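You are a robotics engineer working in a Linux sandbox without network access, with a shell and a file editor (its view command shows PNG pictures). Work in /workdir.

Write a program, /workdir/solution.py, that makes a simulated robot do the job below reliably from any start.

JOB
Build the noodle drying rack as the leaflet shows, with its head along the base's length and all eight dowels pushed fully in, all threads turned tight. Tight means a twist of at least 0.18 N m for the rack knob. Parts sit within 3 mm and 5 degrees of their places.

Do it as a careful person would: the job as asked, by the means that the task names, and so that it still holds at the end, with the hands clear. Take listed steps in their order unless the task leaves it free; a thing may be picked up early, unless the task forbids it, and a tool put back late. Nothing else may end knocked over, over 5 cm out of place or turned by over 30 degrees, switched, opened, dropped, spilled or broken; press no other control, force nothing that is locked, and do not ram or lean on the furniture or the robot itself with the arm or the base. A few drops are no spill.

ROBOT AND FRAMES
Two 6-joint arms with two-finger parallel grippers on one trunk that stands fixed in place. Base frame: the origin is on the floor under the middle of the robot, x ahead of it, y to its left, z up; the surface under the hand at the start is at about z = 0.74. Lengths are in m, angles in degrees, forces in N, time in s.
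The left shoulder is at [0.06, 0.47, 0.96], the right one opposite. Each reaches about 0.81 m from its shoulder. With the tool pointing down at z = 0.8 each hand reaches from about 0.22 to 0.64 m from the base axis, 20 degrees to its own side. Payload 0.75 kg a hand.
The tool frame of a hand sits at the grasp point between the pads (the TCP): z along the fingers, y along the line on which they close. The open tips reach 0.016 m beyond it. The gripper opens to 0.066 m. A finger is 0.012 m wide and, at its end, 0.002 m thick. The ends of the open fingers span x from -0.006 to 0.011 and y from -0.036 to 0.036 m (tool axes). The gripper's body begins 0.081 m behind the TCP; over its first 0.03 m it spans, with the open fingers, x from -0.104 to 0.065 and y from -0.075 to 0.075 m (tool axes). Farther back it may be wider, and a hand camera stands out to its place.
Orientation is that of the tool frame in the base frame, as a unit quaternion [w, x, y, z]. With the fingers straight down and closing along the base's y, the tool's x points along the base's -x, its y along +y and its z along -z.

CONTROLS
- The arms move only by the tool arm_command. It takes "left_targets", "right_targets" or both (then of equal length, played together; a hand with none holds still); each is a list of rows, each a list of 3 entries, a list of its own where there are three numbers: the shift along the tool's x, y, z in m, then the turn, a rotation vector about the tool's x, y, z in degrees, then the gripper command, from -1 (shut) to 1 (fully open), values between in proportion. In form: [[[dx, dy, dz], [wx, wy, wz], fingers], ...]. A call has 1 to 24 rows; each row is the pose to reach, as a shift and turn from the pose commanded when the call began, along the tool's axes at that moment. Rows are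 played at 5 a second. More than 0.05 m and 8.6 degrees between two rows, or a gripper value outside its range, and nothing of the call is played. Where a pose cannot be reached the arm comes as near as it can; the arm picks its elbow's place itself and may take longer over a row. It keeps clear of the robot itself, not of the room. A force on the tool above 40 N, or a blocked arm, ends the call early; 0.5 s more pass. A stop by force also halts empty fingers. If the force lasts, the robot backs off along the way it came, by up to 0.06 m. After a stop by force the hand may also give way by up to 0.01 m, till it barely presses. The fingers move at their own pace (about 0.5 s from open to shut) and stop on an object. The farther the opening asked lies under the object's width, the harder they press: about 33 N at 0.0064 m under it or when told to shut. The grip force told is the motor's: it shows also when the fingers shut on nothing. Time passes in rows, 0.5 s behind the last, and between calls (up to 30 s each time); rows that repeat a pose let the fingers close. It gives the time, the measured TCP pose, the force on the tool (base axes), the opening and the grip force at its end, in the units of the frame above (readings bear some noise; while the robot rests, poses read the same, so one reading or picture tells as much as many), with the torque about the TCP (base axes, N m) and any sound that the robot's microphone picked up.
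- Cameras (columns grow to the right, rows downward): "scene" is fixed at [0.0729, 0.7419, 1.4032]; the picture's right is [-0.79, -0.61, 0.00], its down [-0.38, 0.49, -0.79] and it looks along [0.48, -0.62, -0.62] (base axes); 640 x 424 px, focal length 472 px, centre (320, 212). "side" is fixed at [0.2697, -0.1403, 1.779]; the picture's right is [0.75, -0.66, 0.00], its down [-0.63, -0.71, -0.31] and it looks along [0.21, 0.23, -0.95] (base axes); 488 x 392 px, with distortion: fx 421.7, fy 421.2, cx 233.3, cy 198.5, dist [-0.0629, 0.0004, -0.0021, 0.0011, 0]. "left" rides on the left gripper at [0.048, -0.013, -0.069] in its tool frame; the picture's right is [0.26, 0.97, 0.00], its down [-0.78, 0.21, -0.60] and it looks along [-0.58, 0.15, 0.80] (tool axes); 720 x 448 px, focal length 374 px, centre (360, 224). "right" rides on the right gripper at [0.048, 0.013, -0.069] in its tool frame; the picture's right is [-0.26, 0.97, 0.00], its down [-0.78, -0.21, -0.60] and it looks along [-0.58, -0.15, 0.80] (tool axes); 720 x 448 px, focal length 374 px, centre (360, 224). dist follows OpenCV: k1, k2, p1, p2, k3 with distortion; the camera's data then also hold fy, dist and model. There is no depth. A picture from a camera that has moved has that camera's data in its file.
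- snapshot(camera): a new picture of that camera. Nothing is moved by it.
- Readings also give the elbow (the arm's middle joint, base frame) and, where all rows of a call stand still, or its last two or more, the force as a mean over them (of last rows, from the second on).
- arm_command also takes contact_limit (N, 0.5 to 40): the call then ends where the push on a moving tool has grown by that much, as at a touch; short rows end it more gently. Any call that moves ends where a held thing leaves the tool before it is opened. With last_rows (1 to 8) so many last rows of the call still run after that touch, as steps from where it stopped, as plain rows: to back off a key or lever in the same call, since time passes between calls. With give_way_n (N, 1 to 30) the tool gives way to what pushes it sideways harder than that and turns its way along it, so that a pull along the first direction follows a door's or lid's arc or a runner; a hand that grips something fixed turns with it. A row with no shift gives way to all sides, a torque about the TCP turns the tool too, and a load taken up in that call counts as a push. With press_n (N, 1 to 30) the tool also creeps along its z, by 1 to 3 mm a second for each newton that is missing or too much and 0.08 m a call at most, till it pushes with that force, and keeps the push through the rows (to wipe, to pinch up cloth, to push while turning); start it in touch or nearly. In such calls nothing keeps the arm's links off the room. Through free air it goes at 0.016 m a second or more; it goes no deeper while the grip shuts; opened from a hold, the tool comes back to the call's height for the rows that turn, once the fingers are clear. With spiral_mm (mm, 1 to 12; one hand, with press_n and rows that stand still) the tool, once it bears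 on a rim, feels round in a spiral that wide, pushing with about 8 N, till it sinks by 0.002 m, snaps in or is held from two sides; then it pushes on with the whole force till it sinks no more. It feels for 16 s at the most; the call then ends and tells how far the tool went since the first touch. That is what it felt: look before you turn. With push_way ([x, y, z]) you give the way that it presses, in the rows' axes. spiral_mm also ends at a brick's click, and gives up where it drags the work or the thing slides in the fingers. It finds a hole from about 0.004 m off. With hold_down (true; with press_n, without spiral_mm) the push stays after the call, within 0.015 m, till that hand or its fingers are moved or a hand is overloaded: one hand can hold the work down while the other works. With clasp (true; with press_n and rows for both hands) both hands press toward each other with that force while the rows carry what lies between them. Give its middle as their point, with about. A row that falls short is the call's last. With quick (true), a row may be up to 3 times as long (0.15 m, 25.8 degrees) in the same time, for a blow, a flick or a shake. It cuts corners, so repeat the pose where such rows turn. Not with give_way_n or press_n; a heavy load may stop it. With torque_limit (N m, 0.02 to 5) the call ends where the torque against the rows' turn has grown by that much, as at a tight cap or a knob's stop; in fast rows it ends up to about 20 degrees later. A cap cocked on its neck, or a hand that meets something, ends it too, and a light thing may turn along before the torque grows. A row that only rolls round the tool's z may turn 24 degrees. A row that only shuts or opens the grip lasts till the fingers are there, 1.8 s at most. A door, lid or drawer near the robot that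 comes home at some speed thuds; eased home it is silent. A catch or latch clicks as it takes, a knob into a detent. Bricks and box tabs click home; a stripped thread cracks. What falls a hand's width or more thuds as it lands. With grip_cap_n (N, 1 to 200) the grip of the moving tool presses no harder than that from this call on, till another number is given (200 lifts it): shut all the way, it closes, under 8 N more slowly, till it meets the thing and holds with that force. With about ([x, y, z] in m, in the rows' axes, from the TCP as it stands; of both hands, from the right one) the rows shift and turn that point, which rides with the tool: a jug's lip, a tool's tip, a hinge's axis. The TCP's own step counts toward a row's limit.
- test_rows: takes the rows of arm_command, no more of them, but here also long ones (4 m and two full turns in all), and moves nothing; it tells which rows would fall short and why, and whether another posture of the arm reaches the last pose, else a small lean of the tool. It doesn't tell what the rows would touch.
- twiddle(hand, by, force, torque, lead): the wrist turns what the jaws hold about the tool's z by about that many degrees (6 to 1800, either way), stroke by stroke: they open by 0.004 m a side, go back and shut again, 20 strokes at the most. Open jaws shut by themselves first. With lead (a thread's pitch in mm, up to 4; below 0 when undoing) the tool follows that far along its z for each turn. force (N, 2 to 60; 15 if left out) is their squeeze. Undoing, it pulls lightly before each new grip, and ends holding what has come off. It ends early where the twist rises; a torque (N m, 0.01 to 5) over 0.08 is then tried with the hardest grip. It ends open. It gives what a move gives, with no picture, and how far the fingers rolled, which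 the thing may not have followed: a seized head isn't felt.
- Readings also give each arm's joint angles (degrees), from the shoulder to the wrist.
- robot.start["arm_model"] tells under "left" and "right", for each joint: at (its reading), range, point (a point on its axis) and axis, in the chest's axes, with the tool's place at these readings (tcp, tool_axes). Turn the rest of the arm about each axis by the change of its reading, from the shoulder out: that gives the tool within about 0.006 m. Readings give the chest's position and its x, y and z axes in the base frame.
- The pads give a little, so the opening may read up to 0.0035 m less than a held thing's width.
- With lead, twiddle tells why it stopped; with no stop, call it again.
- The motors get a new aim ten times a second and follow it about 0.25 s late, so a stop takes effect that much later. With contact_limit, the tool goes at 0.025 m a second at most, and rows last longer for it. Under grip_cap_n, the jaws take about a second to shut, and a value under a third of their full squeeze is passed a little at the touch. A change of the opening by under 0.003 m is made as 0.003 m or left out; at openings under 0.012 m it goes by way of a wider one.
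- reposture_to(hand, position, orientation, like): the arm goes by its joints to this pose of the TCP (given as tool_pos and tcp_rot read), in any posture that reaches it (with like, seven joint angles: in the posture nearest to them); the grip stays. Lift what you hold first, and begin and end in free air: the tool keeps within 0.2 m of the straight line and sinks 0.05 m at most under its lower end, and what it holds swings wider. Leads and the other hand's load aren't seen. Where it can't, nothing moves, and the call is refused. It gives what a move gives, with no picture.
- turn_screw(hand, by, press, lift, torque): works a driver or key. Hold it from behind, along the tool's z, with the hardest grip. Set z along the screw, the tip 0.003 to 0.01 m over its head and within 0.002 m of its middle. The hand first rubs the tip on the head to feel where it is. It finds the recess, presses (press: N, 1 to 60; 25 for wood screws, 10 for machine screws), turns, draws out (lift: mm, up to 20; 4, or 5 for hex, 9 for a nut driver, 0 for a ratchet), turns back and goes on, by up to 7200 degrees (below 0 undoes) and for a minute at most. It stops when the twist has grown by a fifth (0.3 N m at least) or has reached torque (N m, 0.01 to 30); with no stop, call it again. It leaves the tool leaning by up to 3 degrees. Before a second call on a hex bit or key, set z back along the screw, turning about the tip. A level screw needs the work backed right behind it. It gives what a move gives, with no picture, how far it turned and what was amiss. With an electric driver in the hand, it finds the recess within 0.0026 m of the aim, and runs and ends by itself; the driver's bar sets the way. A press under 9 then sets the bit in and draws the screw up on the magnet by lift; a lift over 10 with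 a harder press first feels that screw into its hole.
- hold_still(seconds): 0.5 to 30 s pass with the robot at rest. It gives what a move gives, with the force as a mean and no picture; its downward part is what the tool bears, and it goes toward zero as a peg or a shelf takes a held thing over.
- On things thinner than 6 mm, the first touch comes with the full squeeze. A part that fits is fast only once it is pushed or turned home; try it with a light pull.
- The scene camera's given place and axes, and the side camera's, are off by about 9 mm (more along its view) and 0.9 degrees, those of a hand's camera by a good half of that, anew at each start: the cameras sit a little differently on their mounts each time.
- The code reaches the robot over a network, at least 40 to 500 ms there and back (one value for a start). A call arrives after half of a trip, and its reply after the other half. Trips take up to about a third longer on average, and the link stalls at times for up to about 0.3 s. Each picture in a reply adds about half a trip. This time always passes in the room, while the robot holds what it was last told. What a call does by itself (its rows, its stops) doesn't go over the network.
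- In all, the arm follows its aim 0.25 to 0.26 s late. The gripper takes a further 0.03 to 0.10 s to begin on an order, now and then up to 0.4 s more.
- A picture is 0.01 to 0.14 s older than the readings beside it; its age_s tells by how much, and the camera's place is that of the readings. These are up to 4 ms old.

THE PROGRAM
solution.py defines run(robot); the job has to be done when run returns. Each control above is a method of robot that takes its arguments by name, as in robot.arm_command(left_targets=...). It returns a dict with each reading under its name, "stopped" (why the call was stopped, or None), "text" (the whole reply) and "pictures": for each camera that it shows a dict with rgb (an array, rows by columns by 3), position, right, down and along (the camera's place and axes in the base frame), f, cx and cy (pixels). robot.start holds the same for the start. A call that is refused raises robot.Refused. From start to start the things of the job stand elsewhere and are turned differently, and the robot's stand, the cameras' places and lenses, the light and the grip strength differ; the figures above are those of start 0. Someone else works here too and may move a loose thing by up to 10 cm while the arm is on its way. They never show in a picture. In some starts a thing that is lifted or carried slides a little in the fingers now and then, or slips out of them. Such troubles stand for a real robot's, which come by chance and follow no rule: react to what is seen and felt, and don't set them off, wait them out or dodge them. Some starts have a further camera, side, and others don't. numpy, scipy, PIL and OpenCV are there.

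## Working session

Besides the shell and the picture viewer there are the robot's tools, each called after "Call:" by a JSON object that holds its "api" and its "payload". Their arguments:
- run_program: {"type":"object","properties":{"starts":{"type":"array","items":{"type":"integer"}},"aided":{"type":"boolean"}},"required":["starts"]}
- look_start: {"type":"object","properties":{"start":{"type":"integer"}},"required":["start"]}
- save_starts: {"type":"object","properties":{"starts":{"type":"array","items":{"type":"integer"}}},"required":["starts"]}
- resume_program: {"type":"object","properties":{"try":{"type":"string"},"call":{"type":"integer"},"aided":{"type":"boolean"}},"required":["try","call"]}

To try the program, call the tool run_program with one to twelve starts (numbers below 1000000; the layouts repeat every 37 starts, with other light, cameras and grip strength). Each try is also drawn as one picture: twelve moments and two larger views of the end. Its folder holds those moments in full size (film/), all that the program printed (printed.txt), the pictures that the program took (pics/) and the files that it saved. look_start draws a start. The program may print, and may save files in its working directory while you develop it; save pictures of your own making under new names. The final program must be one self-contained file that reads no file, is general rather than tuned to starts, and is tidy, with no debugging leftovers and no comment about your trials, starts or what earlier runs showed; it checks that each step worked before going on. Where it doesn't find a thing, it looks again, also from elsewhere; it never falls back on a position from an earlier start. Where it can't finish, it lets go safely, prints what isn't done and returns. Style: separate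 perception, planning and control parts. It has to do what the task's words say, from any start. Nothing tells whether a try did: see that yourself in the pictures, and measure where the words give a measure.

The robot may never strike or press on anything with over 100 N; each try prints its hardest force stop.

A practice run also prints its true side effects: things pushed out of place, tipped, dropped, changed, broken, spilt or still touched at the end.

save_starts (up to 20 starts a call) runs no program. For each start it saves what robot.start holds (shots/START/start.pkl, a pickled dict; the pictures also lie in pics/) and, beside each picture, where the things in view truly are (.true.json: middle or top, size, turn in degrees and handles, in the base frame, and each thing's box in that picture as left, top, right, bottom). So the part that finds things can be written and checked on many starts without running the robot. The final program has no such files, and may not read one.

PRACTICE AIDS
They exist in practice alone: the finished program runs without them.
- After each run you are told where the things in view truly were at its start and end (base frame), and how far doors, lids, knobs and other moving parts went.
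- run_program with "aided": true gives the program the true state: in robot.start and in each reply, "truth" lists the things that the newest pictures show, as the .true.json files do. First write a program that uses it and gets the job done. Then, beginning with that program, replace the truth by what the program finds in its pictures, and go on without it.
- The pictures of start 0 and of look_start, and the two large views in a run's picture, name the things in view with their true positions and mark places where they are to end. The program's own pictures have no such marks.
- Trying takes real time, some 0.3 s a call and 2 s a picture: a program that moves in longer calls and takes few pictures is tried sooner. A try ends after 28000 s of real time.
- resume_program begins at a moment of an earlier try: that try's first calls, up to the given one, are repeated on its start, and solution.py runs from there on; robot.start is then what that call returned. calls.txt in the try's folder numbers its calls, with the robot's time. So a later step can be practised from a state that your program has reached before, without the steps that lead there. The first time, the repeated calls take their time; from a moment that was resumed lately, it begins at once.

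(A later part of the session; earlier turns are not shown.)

```bash
cd /workdir/dev; cat src/e_planning.py
```

```text
# ================================================================================ planning

class Kinematics:
    """A six-joint arm with a spherical wrist, measured from the robot's arm model."""
    USED = [0, 1, 3, 4, 5, 6]
    STRAIGHTEST_ELBOW = 19.0

    def __init__(self, start, side):
        model = start['arm_model'][side]
        chest = np.array(start['chest position'])
        points = np.array(model['point'])[self.USED] + chest
        upper = points[2] - points[1]
        self.shoulder = points[1]
        self.sense = np.sign(model['axis'][0][2])
        self.upper, self.fore = norm(upper), norm(points[4] - points[2])
        self.hand = norm(np.array(model['tcp']) + chest - points[4])
        ahead = spin(2, self.sense * model['at'][0]) @ EX
        self.crank = np.degrees(np.arctan2(upper @ ahead, upper[2])) - model['at'][1]
        self.limits = np.array(model['range'], float)[self.USED]
        self.limits[2] = self.STRAIGHTEST_ELBOW, 150.0

    def chain(self, q):
        """The tool's pose, the elbow and the wrist."""
        q = np.moveaxis(np.asarray(q, float), -1, 0)
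        waist = spin(2, self.sense * q[0])
        elbow = self.shoulder + self.upper * (waist @ spin(1, q[1] + self.crank))[..., 2]
        R = waist @ spin(1, q[1] + q[2])
        wrist = elbow + self.fore * R[..., 2]
        R = R @ spin(2, self.sense * q[3]) @ spin(1, q[4]) @ spin(2, self.sense * q[5])
        return pose(R, wrist + self.hand * R[..., 2]), elbow, wrist

    def forward(self, q):
        return self.chain(q)[0]

    def inverse(self, T, near=np.zeros(6)):
        """Joint angles for tool poses, with the wrist turned as `near` has it. For a pose that
        is too far the arm is stretched straight, which lies outside the limits."""
        w = T[..., :3, 3] - self.hand * T[..., :3, 2] - self.shoulder
        cosine = np.clip((dot(w, w) - self.upper ** 2 - self.fore ** 2) / (2 * self.upper * self.fore), -1, 1)
        bend = np.arccos(cosine)
        lift = np.arctan2(norm(w[..., :2]), w[..., 2]) - np.arctan2(
            self.fore * np.sin(bend), self.upper + self.fore * cosine)
        M = np.swapaxes(spin(2, bearing(w)) @ spin(1, np.degrees(lift + bend)), -1, -2) @ T[..., :3, :3]
        twist = wrap(self.sense * bearing(M[..., :2, 2]) - near[3])
        flip = np.abs(twist) > 90
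        roll = self.sense * bearing(M[..., 2, :2] * [-1, 1]) + 180 * flip
        return np.stack([self.sense * bearing(w), np.degrees(lift) - self.crank, np.degrees(bend) + self.crank,
                         near[3] + wrap(twist, 180), angle_between(M[..., 2], EZ) * np.where(flip, -1, 1),
                         near[5] + wrap(roll - near[5])], -1)

    def room(self, q):
        """Degrees left to the nearest joint limit."""
        return np.minimum(q - self.limits[:, 0], self.limits[:, 1] - q).min(-1)

    def strain(self, q):
        """A cost that grows toward a stretched elbow, a straight wrist and the joint limits."""
        room = self.room(q)
        short = [(50 - q[..., 2]) / 15, (22 - np.abs(q[..., 4])) / 10, (15 - room) / 10,
                 (np.abs(q[..., 3]) - 60) / 20, (np.abs(q[..., 5]) - 110) / 50]
        return np.where(room > 2, (np.maximum(short, 0) ** 2).sum(0), np.inf)

    def jacobian(self, q):
        """The TCP's shift and turn (six columns) for a degree of each joint (six rows)."""
        return difference(self.forward(q + 0.01 * np.eye(6)), self.forward(q)) / 0.01

    def overhang(self, q):
        """A measure of the weight that the shoulder bears."""
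        T, elbow, wrist = self.chain(q)
        out = spin(2, self.sense * q[0]) @ EX
        return (0.85 * elbow + 0.95 * wrist + 0.45 * T[:3, 3] - 2.25 * self.shoulder) @ out

    def balls(self, q, carried):
        """The centres and radii of spheres that cover the arm and the spheres that its tool carries."""
        T, elbow, wrist = self.chain(q)
        links = [self.shoulder + (elbow - self.shoulder) * s for s in (0.6, 0.8, 1)]
        links += [elbow + (wrist - elbow) * s for s in (0.17, 0.34, 0.51, 0.68, 0.85)]
        radii = np.r_[[0.065] * 3, [0.045] * 5, carried[:, 3]]
        return np.concatenate([np.stack(links, -2), apply(T, carried[:, :3])], -2), radii


DECK = ((-0.5, -0.7, 0.0), (0.19, 0.7, 0.85))
PILLAR = ((-0.5, -0.2, 0.0), (0.0, 0.2, 2.0))
SIDE_BOUNDS = [((-1, 0.73, 0), (2, 2, 2)), ((-1, -2, 0), (2, -0.73, 2))]


class Clearance:
    """Tells for joint angles how far an arm, with its load, stays from everything else."""
    FAR = 0.045

    def __init__(self, arm, world, gap=None, loaded=True, alone=False):
        self.kin = arm.kin
        self.carried = self.cover(arm, world, gap, loaded)
        boxes = [(np.eye(4), box) for box in (DECK, PILLAR, *SIDE_BOUNDS, *world.keep_out())]
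        boxes += [(inv(thing.T), box) for thing in world.things if thing.holder is None for box in thing.shape.boxes]
        self.frames = np.array([frame for frame, _ in boxes])
        corners = np.array([box for _, box in boxes], float)
        self.centres, self.halves = corners.mean(1), (corners[:, 1] - corners[:, 0]) / 2
        outlines = apply(inv(self.frames), self.centres[:, None] + SIGNS * self.halves[:, None])
        self.lows, self.highs = outlines.min(1), outlines.max(1)
        other = world.other(arm)
        self.other = None if alone else other.kin.balls(other.joints(), self.cover(other, world, None, True))

    @staticmethod
    def cover(arm, world, gap, loaded):
        balls = [hand_balls(arm.gap() if gap is None else gap, arm.side)]
        for thing in world.things:
            if loaded and thing.holder is arm:
                load = thing.shape.balls()
                balls.append(np.c_[apply(thing.local, load[:, :3]), load[:, 3]])
        return np.vstack(balls)

    def __call__(self, q):
        centres, radii = self.kin.balls(np.atleast_2d(q), self.carried)
        free = np.minimum(centres[..., 2] - TABLE_Z - radii, self.FAR)
        reach = radii[:, None] + self.FAR
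        near = ((centres.min(0) - reach < self.highs[:, None]) & (centres.max(0) + reach > self.lows[:, None])).all(-1)
        for k in np.flatnonzero(near.any(1)):
            beyond = np.abs(apply(self.frames[k], centres[:, near[k]]) - self.centres[k]) - self.halves[k]
            apart = norm(np.maximum(beyond, 0)) + np.minimum(beyond.max(-1), 0)
            free[:, near[k]] = np.minimum(free[:, near[k]], apart - radii[near[k]])
        if self.other is not None:
            points, (others, sizes) = centres.reshape(-1, 3), self.other
            squared = dot(points, points)[:, None] - 2 * points @ others.T + dot(others, others)
            apart = (np.sqrt(np.maximum(squared, 0)) - sizes).min(1) - 0.012
            free = np.minimum(free, apart.reshape(free.shape) - radii)
        return free.min(-1)


def rate(arm, poses, clearance=None, least=0.002, wanted=0.01):
    """A cost for each tool pose; infinite where the arm cannot take it or would touch something."""
    q = arm.kin.inverse(poses.reshape(-1, 4, 4))
    cost = arm.kin.strain(q - arm.offsets)
    usable = np.flatnonzero(np.isfinite(cost)) if clearance else []
    for i in range(0, len(usable), 200):
        k = usable[i:i + 200]
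        free = clearance(q[k])
        cost[k] += np.where(free < least, np.inf, 2 * np.maximum(wanted - free, 0) / (wanted - least))
    return cost.reshape(poses.shape[:-2])


SWEEP_PER_DEGREE = np.radians([0.75, 0.75, 0.5, 0.22, 0.28, 0.13])


def ways_out(arm, q):
    """Postures in which the tool has been drawn back, raised, or both."""
    tool = arm.kin.forward(q)
    behind = unit(tool[:3, 2] * (1, 1, 0) - tool[:3, 0] * (1, 1, 0))
    back, up = grid((0, 0.05, 0.11), (0, 0.05, 0.11, 0.2))
    return arm.kin.inverse(shifted(tool, np.outer(up, EZ) - np.outer(back, behind))[1:], q)


def plan_route(arm, clearance, goal):
    """Corner postures of a free way to the goal, found in a lazily checked road map."""
    start, wanted = arm.joints(), 0.025
    ends = clearance([start, goal]) - 0.003

    def free(q):
        near_ends = [end + 0.08 * norm((q - at) * SWEEP_PER_DEGREE) for end, at in zip(ends, (start, goal))]
        return clearance(q) > np.minimum(np.minimum(*near_ends), wanted)

    def passable(a, b):
        return free(np.linspace(a, b, int(norm((b - a) * SWEEP_PER_DEGREE) / 0.012) + 2)).all()

    if passable(start, goal):
        return [goal]
    random = np.random.default_rng(0)
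    exits = np.vstack([ways_out(arm, start), ways_out(arm, goal), park_posture(arm)])
    for count, wanted in ((30, wanted), (200, wanted), (300, wanted / 2)):
        between = start + (goal - start) * np.clip(random.uniform(-0.3, 1.3, (count, 1)), 0, 1)
        nodes = np.vstack([exits, between + random.uniform(0.1, 1.2, (count, 1)) * random.normal(
            (0, -12, 0, 0, 0, 0), (18, 15, 20, 15, 20, 15), (count, 6))])
        nodes = np.vstack([start, goal, nodes[(arm.kin.room(nodes - arm.offsets) > 3) & free(nodes)]])
        lengths = norm((nodes[:, None] - nodes) * SWEEP_PER_DEGREE) + 0.05
        checked = set()
        for _ in range(100 + count):
            before = dijkstra(lengths, indices=1, return_predecessors=True)[1]
            if before[0] < 0:
                break
            way = [0]
            while way[-1] != 1:
                way.append(before[way[-1]])
            for a, b in zip(way, way[1:]):
                if (a, b) not in checked and not passable(nodes[a], nodes[b]):
                    lengths[[node for node in (a, b) if node > 1]] += 0.03
                    lengths[a, b] = lengths[b, a] = np.inf
                    break
                checked.add((a, b))
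            else:
                return list(nodes[way[1:]])
    raise NoPlan(f'the {arm.side} arm finds no free way')


def park_posture(arm):
    return np.array([arm.kin.sense * np.sign(arm.kin.shoulder[1]) * 8, -25, 105, 0, 85, 0])


def view_poses(arm, centre, heading, dip, distance, angle, lean):
    """Tool poses from which the hand's camera sees a point, `angle` off the fingers' direction."""
    R = hand_axes(heading, 90 - dip - angle, lean)
    sight = unit(spin(1, -angle) @ EZ - 8 * arm.mount[1, 3] * EY)
    offset = sight * np.asarray(distance)[..., None] + arm.mount[:3, 3]
    return pose(R, centre - (R @ offset[..., None])[..., 0])


def plan_overviews(arm, world, centre, count, taken=()):
    """Postures that look at a point of the table and differ, as much as they can, from one
    another and from those already taken."""
    poses = view_poses(arm, centre, *grid(np.arange(-100, 101, 20), (40, 55, 70, 85), (0.3, 0.35, 0.4),
                                          (24, 30), (-25, 0, 25)))
    q = arm.kin.inverse(poses[rate(arm, poses, Clearance(arm, world, FULL_GAP), 0.03, 0.04) < 1.5])
    if not len(q):
        return []

    def apart(others):
        return norm((q - np.array(others)[:, None]) / (0.5, 0.7, 1, 1, 1, 2))

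    chosen = [] if len(taken) else [q[apart(q).mean(0).argmin()]]
    while len(chosen) < count:
        chosen.append(q[apart([*taken, *chosen]).min(0).argmax()])
    order = [arm.joints()]
    while chosen:
        order.append(chosen.pop(norm((np.array(chosen) - order[-1]) * SWEEP_PER_DEGREE).argmin()))
    return order[1:]


def plan_close_view(arm, world, centre, subjects, across, distance=0.18):
    """A posture from which the hand's camera sees much of the subjects around a point, looking as
    squarely as it can across the given directions. Also gives its line of sight."""
    poses = view_poses(arm, centre, *grid(np.arange(-135, 136, 15), (15, 25, 35, 50, 65, 80),
                                          distance * np.array([1, 1.25, 1.6]), (22,), (-20, 0, 20)))
    cameras, q = poses @ arm.mount, arm.kin.inverse(poses)
    sights = centre - cameras[:, :3, 3]
    cost = (rate(arm, poses) + 3 * ((unit(sights) @ np.transpose(across)) ** 2).sum(1) + 2 * norm(sights) / distance
            + 1.5 * norm((q - arm.joints()) * SWEEP_PER_DEGREE))
    order = np.argsort(cost)[:np.isfinite(cost).sum()]
    clearance, fingers, marks = Clearance(arm, world, FULL_GAP), hand_shape(FULL_GAP), []
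    for subject in subjects:
        points = apply(subject.T, subject.shape.edges[:, :3])
        points = points[norm(points - centre) < 0.1]
        near = [thing for thing in world.things if norm(thing.T[:3, 3] - centre) < 0.25 and thing is not subject]
        marks.append((points[::1 + len(points) // 30], [(t.shape, t.T) for t in near] + world.other(arm).hand()))
    rated = [(np.inf, 0)]
    for i in order:
        if cost[i] > min(rated)[0] - 1 and len(rated) > 5:
            break
        free, eye = clearance(q[i])[0], cameras[i, :3, 3]
        if free > 0.015:
            total = cost[i] + max(0.04 - free, 0) / 0.025
            for points, scene in marks:
                local = apply(inv(cameras[i]), points)
                reached = cast(scene + [(fingers, poses[i])], eye, unit(points - eye))[0]
                shown = (np.abs(local[:, :2]) < local[:, 2:] * (0.9, 0.56)).all(1) & (reached > norm(points - eye))
                total += 7 * (1 - shown.mean()) ** 2
            rated.append((total, i))
    for _, i in sorted(rated[1:])[:5]:
        with suppress(NoPlan):
            plan_route(arm, clearance, q[i])
            return q[i], unit(sights[i])
    raise NoPlan(f'the {arm.side} hand finds no place to look from')


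STAND_OFF, LIFT = 0.08, 0.06 * EZ
Grasp = namedtuple('Grasp', 'cost arm thing turn hold')


def hold_costs(arm, grip, poses, away, world=None):
    """The cost of each hold (last axis) on a part at each of the poses: for coming with open
    fingers, for holding it there and for taking it `away`. Without a world, only reach counts."""
    tools = poses[..., None, :, :] @ grip.holds
    near, far = world and Clearance(arm, world, grip.opening, False, True), world and Clearance(
        arm, world, FULL_GAP, False, True)
    return (rate(arm, tools, near, 0.001, 0.006) + 0.3 * rate(arm, backed(tools, STAND_OFF), far, 0.008, 0.02)
            + 0.5 * rate(arm, shifted(tools, away)))


def pick_costs(arm, thing, world):
    """The cost of each of a thing's turns (rows) with each hold (columns)."""
    grip = GRIPS[thing.shape]
    rolled = angle_between(grip.alike[:, :3, 2], EZ) / 40 if thing.shape is DOWEL else np.zeros(len(grip.alike))
    return hold_costs(arm, grip, thing.T @ grip.alike, LIFT, world) + grip.costs + rolled[:, None] ** 2


def seating_costs(arm, seat, world=None):
    """The cost of each hold for bringing a part into a seat."""
    costs = hold_costs(arm, GRIPS[seat.shape], seat.place() @ seat.alike, -seat.hover * seat.way, world).min(0)
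    return costs + (0 if arm.side in seat.sides else np.inf)


def plan_grasp(world, things, seat):
    """The best thing, arm and hold for bringing one of the things to a seat."""
    grasps, grip = [], GRIPS[seat.shape]
    for arm in world.arms:
        placing = seating_costs(arm, seat, world)
        for thing in things if np.isfinite(placing).any() else ():
            cost = pick_costs(arm, thing, world) + placing
            i, j = np.unravel_index(cost.argmin(), cost.shape)
            grasps.append(Grasp(cost[i, j], arm, thing, grip.alike[i], grip.holds[j]))
    best = min(grasps, key=lambda grasp: grasp.cost, default=None)
    if best is None or best.cost == np.inf:
        raise NoPlan(f'no arm can both take the {seat.shape.name} and fit it')
    return best


def plan_turn(world, thing, seat):
    """The turn in its seat that suits the arm best for a thing as it is held."""
    arm, tools = thing.holder, seat.place() @ seat.alike @ inv(thing.local)
    clearance = Clearance(arm, world, GRIPS[thing.shape].opening, False, True)
    cost = rate(arm, np.array([tools, backed(tools, 0.05), shifted(tools, -seat.hover * seat.way)]),
                clearance, 0.0, 0.006).sum(0)
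    if thing.shape is DOWEL:
        cost += (np.abs(tools[:, 2, 1]) / 0.3) ** 2
    if cost.min() == np.inf:
        raise NoPlan(f'the {thing.name} cannot be fitted as it is held')
    return seat.alike[cost.argmin()]


def gaps(shape, poses, things):
    """How far a shape at each pose (rows) stays from each thing (columns)."""
    low, high = np.min(shape.boxes, (0, 1)), np.max(shape.boxes, (0, 1))
    out = np.full((len(poses), len(things)), np.inf)
    for j, thing in enumerate(things):
        balls = thing.shape.balls()
        centres = apply(thing.T, balls[:, :3])
        low_lying = centres[:, 2] < TABLE_Z + 0.06
        if low_lying.any():
            local = apply(inv(poses), centres[low_lying])[..., :2]
            beyond = np.maximum(np.maximum(low[:2] - local, local - high[:2]), 0)
            out[:, j] = (norm(beyond) - balls[low_lying, 3]).min(1)
    return out


TABLE_FRONT = 0.265


def overhangs(shape, poses):
    return apply(poses, shape.corners())[..., 0].min(-1) < TABLE_FRONT


def plan_spot(world, thing, seat, reserved=()):
    """A grasp on a thing and a free spot for it on the table, from which it can be taken to its
    seat. `reserved` are things that stand for space to be kept free. A thing that is held
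    keeps its hold."""
    shape, grip = thing.shape, GRIPS[thing.shape]
    x, y, yaw = grid(np.arange(0.3, 0.62, 0.025), np.arange(-0.48, 0.49, 0.03),
                     {KNOB: [0], POST: np.arange(0, 360, 30)}.get(shape, np.arange(0, 180, 30)))
    spots = level(x, y, TABLE_Z + MIDDLE_HEIGHT[shape], yaw)
    around = world.imagined([thing])
    room = gaps(shape, spots, around.things + list(reserved)).min(1)
    usable = (room > 0.02) & ~overhangs(shape, spots)
    spots, room = spots[usable], room[usable]
    upright = grip.alike[grip.alike[:, 2, 2] > 0.999]
    reach = {arm: hold_costs(arm, grip, spots[:, None] @ upright, LIFT) for arm in world.arms}
    onward = np.min([(reach[arm].min(1) + grip.costs + seating_costs(arm, seat)).min(1) for arm in world.arms], 0)
    onward += np.maximum(0.06 - room, 0) / 0.02 + norm(spots[:, :2, 3] - thing.T[:2, 3])
    options = []
    for arm in [thing.holder] if thing.holder else world.arms:
        if thing.holder:
            picking, choices = np.zeros((1, 1)), inv(thing.local)[None]
            placing = rate(arm, spots[:, None, None] @ upright[:, None] @ choices)
        else:
            picking, choices, placing = pick_costs(arm, thing, world), grip.holds, reach[arm]
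        cost = onward[:, None, None] + placing + picking.min(0)
        for i, k, j in zip(*np.unravel_index(np.argsort(cost, None)[:200], cost.shape)):
            options.append((Grasp(cost[i, k, j], arm, thing, grip.alike[picking[:, j].argmin()], choices[j]),
                            spots[i] @ upright[k]))
    clearances = {arm: Clearance(arm, around, grip.opening, False, True) for arm in world.arms}
    for grasp, spot in sorted(options, key=lambda option: option[0].cost):
        tool = spot @ grasp.hold
        if np.isfinite(grasp.cost + rate(grasp.arm, np.array([tool, backed(tool, STAND_OFF)]),
                                         clearances[grasp.arm], 0.001).sum()):
            return grasp, spot
    raise NoPlan(f'there is no free spot for the {thing.name}')


def over_knob(arm, head):
    """The tool straight down round the knob, its tips just clear of the head, its roll at zero."""
    tips = apply(head, 0.021 * EZ)
    return pose(hand_axes(bearing(tips - arm.kin.shoulder), 0.0), tips + 0.016 * EZ)


def twisting_cost(arm, head):
    tool = over_knob(arm, head)
    return rate(arm, tool) + 0.3 * rate(arm, backed(tool, 0.045))


BACKING_OPENING = 0.026
BACKING_TILTS, BACKING_LEANS = grid((38, 31), (0, -10, 10))


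def backing_poses(seat):
    """Tool poses that set the fingertips on the head on either side of the hole opposite a seat."""
    R = hand_axes(0, BACKING_TILTS, BACKING_LEANS)
    opposite = seat.place() @ pose(spin(2, 180), (DOWEL_HALF - HOLE_DEPTH + 2 * HEAD_HALF_WIDTH, 0, 0))
    return opposite[..., None, :, :] @ pose(R, -R @ (-0.001, 0, 0.016))


def plan_backing(world, arm, seat):
    """Which of the backing poses suits the arm best."""
    poses = shifted(backing_poses(seat), 0.004 * seat.way)
    clearance = Clearance(arm, world, BACKING_OPENING)
    cost = rate(arm, np.array([poses, backed(poses, 0.04)]), clearance, -0.002, 0.003).sum(0)
    cost += np.abs(BACKING_LEANS) / 30 + (38 - BACKING_TILTS) / 20
    if cost.min() == np.inf:
        raise NoPlan(f'the {arm.side} hand cannot hold the head against the push')
    return cost.argmin()


def station_costs(world, stations):
    """How hard it is for the arms to build the rest of the rack with the base at each pose."""
    head = Thing(HEAD, stations @ POST_ON_BASE @ HEAD_ON_POST)
    cost = 1.5 * np.min([twisting_cost(arm, head.T) for arm in world.arms], 0)
    for part in world.loose(HEAD):
        cost += np.min([(hold_costs(arm, GRIPS[HEAD], head.T[:, None] @ HALF_TURNS, 0.06 * EZ).min(1)
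                         + np.minimum(pick_costs(arm, part, world).min(0), 3)).min(1) for arm in world.arms], 0)
    for (face, arm), along in product(zip((1, -1), world.arms), HOLES_ALONG_HEAD[::3]):
        seat = dowel_seat(head, face, along)
        tools = np.array([seat.place(), seat.place(seat.hover + 0.03)]) @ GRIPS[DOWEL].holds[0]
        cost += 0.3 * rate(arm, tools).sum(0) + 0.5 * rate(world.other(arm), backing_poses(seat)).min(1)
    return np.where(overhangs(BASE, stations), np.inf, cost)


def finished_rack(base):
    head = Thing(HEAD, base @ POST_ON_BASE @ HEAD_ON_POST)
    return [Thing(BASE, base), Thing(POST, base @ POST_ON_BASE), head] + [
        Thing(DOWEL, dowel_seat(head, face, along).place()) for face, along in product((1, -1), HOLES_ALONG_HEAD)]


def slides(start, goal):
    """Ways for the base over the table: it turns all along, late or early."""
    s = np.linspace(0, 1, 17)
    shift, turn = goal[:3, 3] - start[:3, 3], wrap(yaw_of(goal) - yaw_of(start), 180)
    for whole in [turn] + [turn - 180 * np.sign(turn)] * bool(abs(turn) > 60):
        for moved, turned in ((s, s), (1 - (1 - s) ** 2, s ** 2), (1 - (1 - s) ** 4, s ** 4), (s ** 2, 1 - (1 - s) ** 2)):
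            yield level(*(start[:3, 3] + np.outer(moved, shift)).T, yaw_of(start) + whole * turned)


def plan_slide(world, way):
    """The grasp on the standing post that takes the base farthest along a way, and that part of it."""
    grip, post = POST_AS_HANDLE, world.one(POST)
    posts, best = way @ POST_ON_BASE, (np.inf, None, 0)
    for arm in world.arms:
        tools = posts[:, None, None] @ grip.alike[:, None] @ grip.holds
        around = Clearance(arm, world.imagined(world.fitted), grip.opening, False, True)
        along = rate(arm, tools, around, 0.008, 0.02)
        bends = arm.kin.inverse(tools)
        along[1:][np.abs(np.diff(bends, axis=0)).max(-1) > 40] = np.inf
        cost = (hold_costs(arm, grip, post.T @ grip.alike, 0 * EZ, world) + grip.costs + np.maximum.accumulate(along)
                + 0.3 * rate(arm, backed(tools, 0.06)) + 12 * np.linspace(1, 0, len(way))[:, None, None])
        cost[:-1] += 1
        k, i, j = np.unravel_index(cost.argmin(), cost.shape)
        if cost[k, i, j] < best[0] and k > 0:
            best = cost[k, i, j], Grasp(cost[k, i, j], arm, post, grip.alike[i], grip.holds[j]), k
    return best[1], way[:best[2] + 1]


def plan_station(world):
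    """A way for the base to a pose where the arms can finish the rack, and the parts that lie in
    that way. The way is None if the base may stay."""
    base = world.one(BASE)
    x, y, yaw = grid(np.arange(0.35, 0.47, 0.01), np.arange(-0.14, 0.141, 0.014), np.arange(-45, 46, 9))
    here = level(*base.T[:3, 3], yaw_of(base.T))
    stations = np.concatenate([here[None], level(x, y, here[2, 3], yaw)])
    movable, fixed = world.loose(HEAD, KNOB), world.loose(DOWEL, REST, LEAFLET)
    allowed = np.minimum(gaps(BASE, here[None], fixed)[0] - 0.004, 0.012)

    def crowding(poses):
        room = gaps(BASE, poses, fixed)
        return np.where((room < allowed).any(1), np.inf, np.maximum(0.03 - room.min(1), 0) / 0.02)

    def hindering(poses):
        return gaps(BASE, poses, movable) < 0.022

    costs = station_costs(world, stations) + crowding(stations)
    costs[1:] += 1.5 + np.abs(wrap(yaw - yaw_of(here), 180)) / 90
    bound = costs + np.r_[0, 0.6 * hindering(stations[1:]).sum(1)]
    best = np.inf, None, []
    for i in np.argsort(bound)[:40]:
        if bound[i] >= best[0] - 0.2:
            break
        built = world.imagined(world.fitted + movable, finished_rack(stations[i]))
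        cost = costs[i] + sum(0.3 * min(15, *(pick_costs(arm, dowel, built).min() for arm in world.arms))
                              for dowel in sorted(world.loose(DOWEL), key=lambda d: norm(d.T[:3, 3] - stations[i, :3, 3]))[:2])
        if i == 0:
            best = min(best, (cost, None, []), key=lambda option: option[0])
            continue
        for way in sorted(slides(here, stations[i]), key=lambda way: crowding(way).max())[:2]:
            in_the_way = [part for part, hit in zip(movable, hindering(way).any(0)) if hit]
            total = cost + 0.5 * crowding(way).max() + 0.6 * len(in_the_way)
            grasp = total < best[0] and plan_slide(world.imagined(in_the_way), way)[0]
            if grasp and total + 0.2 * grasp.cost < best[0]:
                best = total + 0.2 * grasp.cost, way, in_the_way
    if best[0] == np.inf:
        raise NoPlan('there is no place for the base where the arms can finish the rack')
    return best[1:]
```

```bash
cd /workdir/dev; cat src/f_control.py src/g_job.py
```

```text
# ================================================================================ control

class Stopped(Trouble):
    """The robot ended a move early."""


class Link:
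    """Passes calls to the robot and keeps its latest readings."""

    def __init__(self, robot):
        self.robot, self.readings = robot, robot.start

    def call(self, name, **arguments):
        try:
            reply = getattr(self.robot, name)(**arguments)
        except self.robot.Refused as refusal:
            raise Trouble(f'the robot refused {name}: {refusal}') from refusal
        if 'left_tool_pos' in reply:
            self.readings = reply
        return reply


class Arm:
    """One arm. Joint angles and poses are the calibrated ones, unless they are called motor
    angles or aims."""
    STIFFNESS = np.array([2.55, 4.0, 5.5, 1.45, 2.7, 0.165])

    def __init__(self, link, side):
        self.link, self.side = link, side
        self.kin = Kinematics(link.robot.start, side)
        self.offsets, self.mount = np.zeros(6), CAMERA_MOUNT[side]
        self.opening, self.aim, self.trim = FULL_GAP, None, np.zeros(6)

    def reading(self, name):
        return self.link.readings[f'{self.side}_{name}']

    def motors(self):
        told = np.array(self.reading('joint angles'))[Kinematics.USED]
        w, x, y, z = self.reading('tcp_rot')
        fine = self.kin.inverse(pose(Rotation.from_quat([x, y, z, w]).as_matrix(), self.reading('tool_pos')), told)
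        return fine if np.abs(fine - told).max() < 1 else told

    def joints(self):
        return self.motors() + self.offsets

    def tool(self):
        return self.kin.forward(self.joints())

    def gap(self):
        return self.reading('finger_gap')

    def hand(self):
        return [(hand_shape(self.gap()), self.tool())]

    def grips(self, width):
        return width - 0.0065 < self.gap() < width + 0.003

    def picture(self):
        return self.link.call('snapshot', camera=self.side)['pictures'][self.side]

    def solve(self, T, near=None):
        q = self.kin.inverse(T, self.joints() if near is None else near)
        if self.kin.room(q - self.offsets) < -2:
            raise NoPlan(f'the {self.side} arm cannot reach a pose that it needs')
        return q

    def aim_for(self, q, way=0, force=np.zeros(3)):
        """The aim that brings the soft joints to q against sag and friction, moving each the
        given way (-1 to 1), with the TCP exerting a force."""
        overhang = self.kin.overhang(q)
        sag = np.array([0, -0.13 - 1.52 * overhang, -0.34, 0, 0, 0]) + self.trim
        friction = np.array([0.155, 0.48 + 0.76 * overhang, 0.38, 0.18, 0.17, 0.14])
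        torques = np.degrees(self.kin.jacobian(q)[:, :3] @ force)
        return q - self.offsets + sag + way * friction + torques / self.STIFFNESS

    def anchor(self):
        """Rows count from the commanded pose, which no reading tells: this sets it."""
        aim = self.aim_for(self.joints())
        T = self.kin.forward(aim)
        x, y, z, w = Rotation.from_matrix(T[:3, :3]).as_quat().tolist()
        self.link.call('reposture_to', hand=self.side, position=T[:3, 3].tolist(), orientation=[w, x, y, z],
                       like=np.insert(aim, 2, 0).tolist())
        self.aim = aim

    def spaced(self, aims):
        """The aims, with more between them where a row would be too long."""
        out, last = [], self.aim
        for aim in aims:
            for count in range(1, 200):
                steps = np.linspace(last, aim, count + 1)
                d = difference(self.kin.forward(steps[1:]), self.kin.forward(steps[:-1]))
                only_roll = np.abs(aim - last)[:5].max() < 1e-6
                turn = np.abs(aim - last).max() / count / 22 if only_roll else max(
                    norm(d[:, 3:]).max() / 8, np.abs(aim - last).max() / count / 12)
                if norm(d[:, :3]).max() < 0.042 and turn < 1:
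                    break
            out += list(steps[1:])
            last = aim
        return out

    def rows(self, aims):
        steps = inv(self.kin.forward(self.aim)) @ self.kin.forward(aims)
        fingers = float(np.clip(2 * self.opening / FULL_GAP - 1, -1, 1))
        return [[D[:3, 3].tolist(), rotvec(D[:3, :3]).tolist(), fingers] for D in steps]

    def send(self, aims, **options):
        aims = self.spaced(aims)
        for i in range(0, len(aims), 24):
            command({self: aims[i:i + 24]}, **options)

    def follow(self, path, in_touch=False, pause=0):
        """Moves through joint angles, then eases the aim so that the joints rest at the last.
        In free air, what the joints fall short trims later aims."""
        before = last = self.joints()
        way, aims = np.zeros(6), []
        for q in path:
            moved = np.abs(q - last) > 0.03
            way, last = np.where(moved, np.sign(q - last), way), np.where(moved, q, last)
            aims += [self.aim_for(q, way)] * (1 + pause)
        self.send(aims + [aims[-1]] * (3 - pause) + [self.aim_for(path[-1], 0.3 * way)])
        short = path[-1] - self.joints()
        if not in_touch and np.abs(short).max() < 2.5:
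            gain = 0.4 + 0.03 * min(np.abs(path[-1] - before).max(), 10)
            self.trim = np.clip(self.trim + gain * np.clip(short, -0.8, 0.8) * np.abs(way), -1.5, 1.5)

    def straight(self, T, step=0.02):
        """Joint angles along the straight way to a pose."""
        q, here = self.joints(), self.tool()
        d = difference(T, here)
        count = int(max(norm(d[:3]) / step, norm(d[3:]) / min(6, 300 * step))) + 1
        path = []
        for i in range(count):
            q = self.solve(nudged(here, d * (i + 1) / count), q)
            path.append(q)
        return path

    def glide(self, T, step=0.02, in_touch=False):
        self.follow(self.straight(T, step), in_touch)

    def short_of(self, T):
        return T[:3, 3] - self.tool()[:3, 3]

    def settle(self, T, tolerance=0.0006, step=0.01, loose=np.zeros(3)):
        """Goes to a pose and corrects till it is there; along `loose` it may be further off."""
        for attempt in range(9):
            d = difference(T, self.tool())
            miss = d[:3] - 0.7 * (d[:3] @ loose) * loose
            if max(norm(miss), norm(d[3:]) / 1000) < tolerance * (1 + 0.08 * attempt):
                return
            self.glide(T, step)
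        if norm(self.short_of(T)) > 0.003 + tolerance:
            raise Trouble(f'the {self.side} hand does not get to its place')

    def relax(self):
        """Stops pressing on whatever the hand touches."""
        aim = self.aim_for(self.joints())
        self.send([(self.aim + aim) / 2, aim, aim])

    def set_opening(self, opening):
        self.opening = opening
        self.send([self.aim] * 3)

    def roll(self, angle, **options):
        """Turns the last joint alone."""
        self.send([np.r_[self.aim[:5], angle]] * 3, **options)


def command(aims, **options):
    """Plays lists of aims, one for each arm given."""
    link = next(iter(aims)).link
    reply = link.call('arm_command', **{f'{arm.side}_targets': arm.rows(aims[arm]) for arm in aims}, **options)
    for arm in aims:
        arm.aim = aims[arm][-1]
    if reply['stopped']:
        for arm in aims:
            arm.anchor()
        raise Stopped(f"a move was stopped: {reply['stopped']}")


def drag(arm, tools):
    """Takes something that rubs on the table through tool poses, making up for the lag at the end."""
    path = [arm.joints()]
    for tool in tools[1:]:
        path.append(arm.solve(tool, path[-1]))
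    arm.follow(path[1:], in_touch=True, pause=1)
    lag = np.zeros(6)
    for _ in range(2):
        lag = np.clip(lag + 0.8 * (path[-1] - arm.joints()), -2.5, 2.5)
        arm.follow([path[-1] + lag], in_touch=True)


def press_between(pusher, backer, way, travel, most):
    """One hand pushes along `way` by up to `travel` while the other holds against it. The force
    rises in small steps, equal on both sides, and each hand is steered to stay on its line."""
    arms, signs = (pusher, backer), (1, -1)
    starts = [arm.tool() for arm in arms]
    steering, force, balance, closed = np.zeros((2, 6)), 0.0, 0.0, 0.0

    def aims(share):
        goals = [arm.solve(T) for arm, T in zip(arms, (shifted(starts[0], closed * way), starts[1]))]
        ahead = np.clip(20 * (pusher.solve(shifted(pusher.tool(), 0.002 * way)) - pusher.joints()), -1, 1)
        return [arm.aim_for(q, share * ahead * (sign > 0), share * (sign * force - balance) * way) + share * steer
                for arm, q, sign, steer in zip(arms, goals, signs, steering)]

    for _ in range(40):
        shorts = np.array([difference(start, arm.tool()) for arm, start in zip(arms, starts)])
        along = shorts[:, :3] @ way
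        gained, closed = along[1] - along[0] - closed, along[1] - along[0]
        if closed > travel or force >= most and gained < 0.0005:
            break
        if gained < 0.0015:
            force = min(force + 3, most)
        balance -= 200 * (along[1] + gained / 2)
        shorts[:, :3] -= np.outer(along, way)
        steering += [0.5 * np.linalg.lstsq(arm.kin.jacobian(arm.joints()).T, short, 1e-6)[0]
                     for arm, short in zip(arms, shorts)]
        steering = np.clip(steering, -1.5, 1.5)
        command({arm: [(arm.aim + aim) / 2, aim, aim] for arm, aim in zip(arms, aims(1))})
    command(dict(zip(arms, zip(*[aims(share) for share in (0.8, 0.6, 0.4, 0.2, 0, 0)]))))


def twist_tight(arm, opening):
    """Turns what lies between the fingers clockwise, stroke by stroke, till it resists a twist of
    about 0.3 N m. The wrist's lag behind its aim tells the twist."""
    lag = 0.33 / Arm.STIFFNESS[5]
    for _ in range(11):
        arm.set_opening(opening)
        arm.roll(-150)
        arm.set_opening(0)
        try:
            arm.roll(140, torque_limit=0.2)
        except Stopped:
            while arm.motors()[5] < 160:
                before = arm.motors()[5]
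                arm.roll(before + 1.5 * lag)
                if arm.aim[5] - arm.motors()[5] > lag:
                    arm.roll(arm.motors()[5])
                    return
    raise Trouble('the knob does not get tight')


# ================================================================================ the job

class Job:
    """The steps of the leaflet. Each can be taken up again after a trouble."""
    MIDDLE = np.array([0.5, 0.0, TABLE_Z + 0.02])
    SIDE_PLACES = ((0.37, 0.2), (0.38, 0.38), (0.57, 0.36), (0.58, 0.2))

    def __init__(self, robot):
        link = Link(robot)
        self.arms = [Arm(link, side) for side in ('left', 'right')]
        self.cameras = {arm: Camera(arm) for arm in self.arms}
        self.world = World(self.arms)
        self.overviews = {arm: [] for arm in self.arms}

    # ---------------------------------------------------------------- getting about

    def travel(self, arm, goal):
        self.check_holds()
        if not self.world.held(arm):
            arm.opening = FULL_GAP
        clearance = Clearance(arm, self.world, max(arm.opening, arm.gap()))
        arm.follow(plan_route(arm, clearance, goal), pause=2)

    def go(self, arm, tool):
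        self.travel(arm, arm.solve(tool, np.zeros(6)))

    def park(self, arm):
        if np.abs(arm.joints() - park_posture(arm)).max() > 6:
            self.travel(arm, park_posture(arm))

    def park_all(self):
        for arm in sorted(self.arms, key=lambda arm: -arm.tool()[2, 3]):
            self.park(arm)

    def check_holds(self):
        for arm in self.arms:
            thing = self.world.held(arm)
            if thing and not arm.grips(GRIPS[thing.shape].width):
                self.world.lose(thing)
                raise Trouble(f'the {thing.name} slipped out of the {arm.side} hand')

    # ---------------------------------------------------------------- looking

    def look_over(self, arm, centre, count):
        """Views of a point of the table from postures that have not been used yet."""
        self.park(self.world.other(arm))
        views = []
        for q in plan_overviews(arm, self.world, np.array(centre), count, self.overviews[arm]):
            self.overviews[arm].append(q)
            self.travel(arm, q)
            views.append(self.cameras[arm].view())
        return views

    def look_to_the_side(self, arm):
        side = np.sign(arm.kin.shoulder[1])
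        return [view for x, y in self.SIDE_PLACES for view in self.look_over(arm, (x, side * y, TABLE_Z), 1)]

    def find_base(self):
        for arm in self.arms * 3:
            for view in self.look_over(arm, self.MIDDLE, 1):
                for _, T in likely_poses([view], BASE, count=1, least=0.55):
                    return T
        raise Trouble('the base is not to be seen')

    def survey(self):
        """Calibrates the arms and their cameras on the base, and finds all the things."""
        world = self.world
        world.things.clear()
        world.lost.clear()
        for arm in self.arms:
            arm.anchor()
        self.park_all()
        centre, central, views = self.find_base()[:3, 3], [], []
        for arm in self.arms:
            central += self.look_over(arm, centre, 6)
            views += self.look_to_the_side(arm)
        views += central
        rough = [found for view in central for found in likely_poses([view], BASE, count=1)]
        for _, T in sorted(rough, key=lambda found: -found[0])[:3]:
            base = Thing(BASE, T)
            calibrate_on(world, central, [base], 0.02, 3)
            if calibrate_on(world, central, [base], 0.003, 0.5):
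                break
        else:
            raise Trouble('the pictures of the base do not agree')
        for view in views:
            view.relocate()
        world.place(BASE, base.T)
        world.fitted.append(world.one(BASE))
        find_missing(world, views)
        calibrate_on(world, views, world.all(BASE, HEAD, POST), 0.002, 0.3)

    def find_all(self):
        """Looks for what is missing: first where it was last, then all over the table."""
        world = self.world
        free = [arm for arm in self.arms if not world.held(arm)]
        for wide in (False, False, True, True):
            views = []
            for place in {tuple(thing.T[:2, 3].round(1)) for thing in world.lost}:
                arm = min(free, key=lambda arm: norm(arm.kin.shoulder[:2] - place))
                views += self.look_over(arm, (*place, TABLE_Z), 2)
            for arm in free if wide and world.keep_out() else ():
                views += self.look_over(arm, self.MIDDLE, 2) + self.look_to_the_side(arm)
            if views:
                find_missing(world, views)
        if world.keep_out():
            raise Trouble('not to be seen: ' + ', '.join(shape.name for shape in world.COUNTS if world.missing(shape)))

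    def watch(self, arm, centre, subjects, across, count=1):
        """Close views of things around a point, each from a direction across those before."""
        views = []
        for _ in range(count):
            q, sight = plan_close_view(arm, self.world, centre, subjects, across)
            self.travel(arm, q)
            views.append(self.cameras[arm].view())
            across = [*across, sight]
        return views

    def locate(self, views, things, hands=()):
        """Updates things from close views. The first must show, or it counts as lost."""
        bodies = measure(self.world, views, things, hands)
        if not bodies[0].confirmed():
            self.world.lose(things[0])
            raise Trouble(f'the {things[0].name} is not where it was')
        for thing, body in list(zip(things, bodies))[::-1]:
            if body.confirmed():
                self.world.move(thing, body.T)
        return bodies

    # ---------------------------------------------------------------- taking and putting down

    def close_on(self, grasp, grip):
        arm, thing = grasp.arm, grasp.thing
        self.park(self.world.other(arm))
        self.go(arm, backed(thing.T @ grasp.turn @ grasp.hold, STAND_OFF))
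        for _ in range(3):
            self.locate([self.cameras[arm].view()], company(self.world, thing))
            tool = thing.T @ grasp.turn @ grasp.hold
            if norm(arm.short_of(backed(tool, STAND_OFF))) < 0.008:
                break
            arm.glide(backed(tool, STAND_OFF))
        try:
            arm.opening = grip.opening
            arm.settle(backed(tool, 0.03), 0.0012, loose=tool[:3, 2])
            arm.settle(tool, 0.001, 0.006)
            arm.set_opening(0)
            if not arm.grips(grip.width):
                raise Trouble(f'the fingers did not close on the {thing.name}')
        except Trouble:
            self.world.lose(thing)
            self.withdraw(arm, grip.opening)
            raise

    def take(self, grasp):
        self.close_on(grasp, GRIPS[grasp.thing.shape])
        grasp.thing.holder, grasp.thing.local = grasp.arm, inv(grasp.hold)
        grasp.arm.glide(shifted(grasp.arm.tool(), LIFT), 0.012)
        self.check_holds()

    def withdraw(self, arm, opening):
        arm.relax()
        arm.set_opening(opening)
        arm.glide(backed(arm.tool(), 0.06), 0.012)

    def let_go(self, thing):
        arm = thing.holder
        thing.hand_over(None)
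        self.withdraw(arm, GRIPS[thing.shape].opening)

    def set_aside(self, thing, seat, reserved=()):
        """Puts a thing on a free spot of the table from which it can be taken to its seat."""
        grasp, spot = plan_spot(self.world, thing, seat, reserved)
        arm = grasp.arm
        if not thing.holder:
            self.take(grasp)
        self.park(self.world.other(arm))
        self.go(arm, shifted(spot, LIFT) @ inv(thing.local))
        arm.settle(shifted(spot, 0.012 * EZ) @ inv(thing.local), 0.002)
        arm.glide(shifted(spot, -0.003 * EZ) @ inv(thing.local), 0.003, in_touch=True)
        self.check_holds()
        self.let_go(thing)
        thing.T = levelled(thing.T, MIDDLE_HEIGHT[thing.shape])

    def fetch(self, seat):
        """Gets a part into a hand so that it can be fitted."""
        parts = self.world.loose(seat.shape)
        for part in parts:
            if part.holder:
                return part
        try:
            grasp = plan_grasp(self.world, parts, seat)
        except NoPlan:
            self.set_aside(min(parts, key=lambda part: norm(part.T[:3, 3] - seat.place()[:3, 3])), seat)
            grasp = plan_grasp(self.world, parts, seat)
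        self.take(grasp)
        return grasp.thing

    # ---------------------------------------------------------------- fitting

    def line_up(self, part, seat, looks):
        """Holds a part before its seat, measures both and corrects for what is seen."""
        world, arm = self.world, part.holder
        part.local = part.local @ inv(plan_turn(world, part, seat))
        self.go(arm, seat.place(seat.hover) @ inv(part.local))
        end = seat.leading_end(seat.hover)
        across = [seat.way] + [unit(end - apply(arm.tool(), arm.mount[:3, 3]))] * (looks == 1)
        views = self.watch(world.other(arm), end + 0.015 * seat.way, [part, seat.parent], across, looks)
        views.insert(0, self.cameras[arm].view())
        self.check_holds()
        body = self.locate(views, [seat.parent, part], arm.hand())[1]
        if not body.confirmed():
            raise Trouble(f'the {part.name} is not seen well in the hand')
        arm.settle(seat.place(seat.hover) @ inv(part.local), 0.002)
        arm.settle(seat.place(seat.depth + 0.004) @ inv(part.local), step=0.005, loose=seat.way)

    def advance(self, part, seat, short):
        """Moves a part along its way in. Tells whether it got there."""
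        part.holder.glide(seat.place(short) @ inv(part.local), 0.003, in_touch=True)
        self.check_holds()
        return seat.offset(part.T)[0] < max(short, 0) + 0.003

    def back_out(self, part, seat):
        part.holder.glide(seat.place(seat.hover) @ inv(part.local), 0.004, in_touch=True)

    def inspect(self, seat, part, views, hands=()):
        """How far the part is short of home and off its way, by the pictures."""
        parent, body = measure(self.world, views, [seat.parent, part], hands)
        if not (parent.confirmed() and body.confirmed()):
            return None
        self.world.move(seat.parent, parent.T)
        part.T = body.T
        return seat.offset(part.T)

    def fit_part(self, seat):
        """Fits the post, the head or the knob, which all slide into place."""
        part = self.fetch(seat)
        watcher = self.world.other(part.holder)
        self.line_up(part, seat, 2)
        if not (self.advance(part, seat, seat.depth - 0.007) and self.advance(part, seat, -0.003)):
            self.back_out(part, seat)
            raise Trouble(f'the {part.name} did not go in')
        arm = part.holder
        self.let_go(part)
        views = [self.cameras[watcher].view(), self.cameras[arm].view()]
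        offset = self.inspect(seat, part, views)
        if offset is None:
            self.world.lose(part)
        if offset is None or offset[0] > 0.003 or offset[1] > 0.006:
            raise Trouble(f'the {part.name} is not in its place')
        part.T, seat.part = seat.place(), part
        self.world.fitted.append(part)

    def bring_within_reach(self):
        """Slides the base, by its post, to where the arms can do the rest."""
        world, base = self.world, self.world.one(BASE)
        for _ in range(6):
            base.T = nearest_turn(base.T, HALF_TURNS, np.eye(4))
            world.one(POST).T = base.T @ POST_ON_BASE
            way, in_the_way = plan_station(world)
            if way is None:
                return
            head = Thing(HEAD, way[-1] @ POST_ON_BASE @ HEAD_ON_POST)
            seats = {HEAD: head_seat(Thing(POST, way[-1] @ POST_ON_BASE)), KNOB: knob_seat(head)}
            for part in in_the_way:
                self.set_aside(part, seats[part.shape], [Thing(BASE, T) for T in way[::2]])
            grasp, way = plan_slide(world, way)
            if not grasp:
                raise NoPlan('no hand can slide the base')
            self.slide(grasp, way)
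        raise Trouble('the base does not get to its place')

    def slide(self, grasp, way):
        arm, base = grasp.arm, self.world.one(BASE)
        self.close_on(grasp, POST_AS_HANDLE)
        hold = inv(base.T) @ arm.tool()
        tools = way @ POST_ON_BASE @ grasp.turn @ grasp.hold
        tools = shifted(tools, (arm.tool()[2, 3] - tools[0, 2, 3]) * EZ)
        try:
            drag(arm, tools)
        finally:
            self.world.move(base, levelled(arm.tool() @ inv(hold), MIDDLE_HEIGHT[BASE]))
            self.withdraw(arm, FULL_GAP)
        self.park(arm)
        self.locate(self.look_over(arm, base.T[:3, 3], 2), company(self.world, base))
        self.world.move(base, levelled(base.T, MIDDLE_HEIGHT[BASE]))

    def tighten(self):
        world, head, knob = self.world, self.world.one(HEAD), self.world.one(KNOB)
        arm = min(self.arms, key=lambda arm: twisting_cost(arm, head.T))
        self.park(world.other(arm))
        self.go(arm, backed(over_knob(arm, head.T), 0.045))
        self.locate([self.cameras[arm].view()], [head, knob][:1])
        arm.opening = GRIPS[KNOB].opening
        try:
            arm.settle(backed(over_knob(arm, head.T), 0.035), 0.001)
            arm.settle(over_knob(arm, head.T), 0.0008, 0.006)
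            twist_tight(arm, GRIPS[KNOB].opening - 0.005)
        finally:
            self.withdraw(arm, GRIPS[KNOB].opening)

    def fit_dowel(self, seat):
        world = self.world
        dowel = self.fetch(seat)
        arm = dowel.holder
        backer = world.other(arm)
        self.line_up(dowel, seat, 1)
        self.advance(dowel, seat, seat.depth - 0.008)
        offset = self.inspect(seat, dowel, [self.cameras[arm].view(), self.cameras[backer].view()], arm.hand())
        if offset is None or offset[0] > seat.depth - 0.004:
            self.back_out(dowel, seat)
            raise Trouble('the dowel missed its hole')
        choice = plan_backing(world, backer, seat)
        self.go(backer, shifted(backed(backing_poses(seat)[choice], 0.04), 0.02 * seat.way))
        self.locate([self.cameras[backer].view()], [seat.parent], arm.hand())
        backer.opening = BACKING_OPENING
        backer.settle(shifted(backing_poses(seat)[choice], 0.008 * seat.way), 0.002)
        backer.settle(shifted(backing_poses(seat)[choice], 0.0005 * seat.way), 0.001, 0.003)
        press_between(arm, backer, seat.way, offset[0] + 0.008, 22)
        dowel.hand_over(None)
        arm.set_opening(GRIPS[DOWEL].opening)
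        backer.glide(shifted(backer.tool(), 0.015 * seat.way + 0.04 * EZ), 0.01)
        arm.glide(backed(arm.tool(), 0.06), 0.012)
        self.park(backer)
        dowel.T = seat.place()
        views = self.watch(arm, dowel.T[:3, 3], [dowel, seat.parent], [seat.way] * 3)
        offset = self.inspect(seat, dowel, views)
        if offset is None or offset[0] > 0.002:
            raise Trouble('the dowel is not fully in')
        dowel.T, seat.part = seat.place(), dowel
        world.fitted.append(dowel)

    # ---------------------------------------------------------------- the order of work

    def steps(self):
        world = self.world
        yield 'looking over the table', self.survey
        yield 'finding all parts', self.find_all
        seat = post_seat(world.one(BASE))
        yield 'the post into the base', lambda: self.fit_part(seat)
        yield 'the base within reach', self.bring_within_reach
        seat = head_seat(world.one(POST))
        yield 'the head onto the post', lambda: self.fit_part(seat)
        seat = knob_seat(world.one(HEAD))
        yield 'the knob onto the stud', lambda: self.fit_part(seat)
        yield 'the knob tight', self.tighten
        for face, along in product((1, -1), HOLES_ALONG_HEAD):
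            seat = dowel_seat(world.one(HEAD), face, along)
            yield seat.name, lambda: self.fit_dowel(seat)
        yield 'the hands clear', self.park_all

    def run(self):
        for name, step in self.steps():
            for attempt in range(5):
                try:
                    if attempt:
                        self.check_holds()
                        if self.world.lost:
                            self.find_all()
                    step()
                    break
                except Trouble as trouble:
                    print(f'{name}: {trouble}')
            else:
                print(f'Not done: {name} and all that follows it.')
                return
        print('The rack is built.')


def run(robot):
    Job(robot).run()
```

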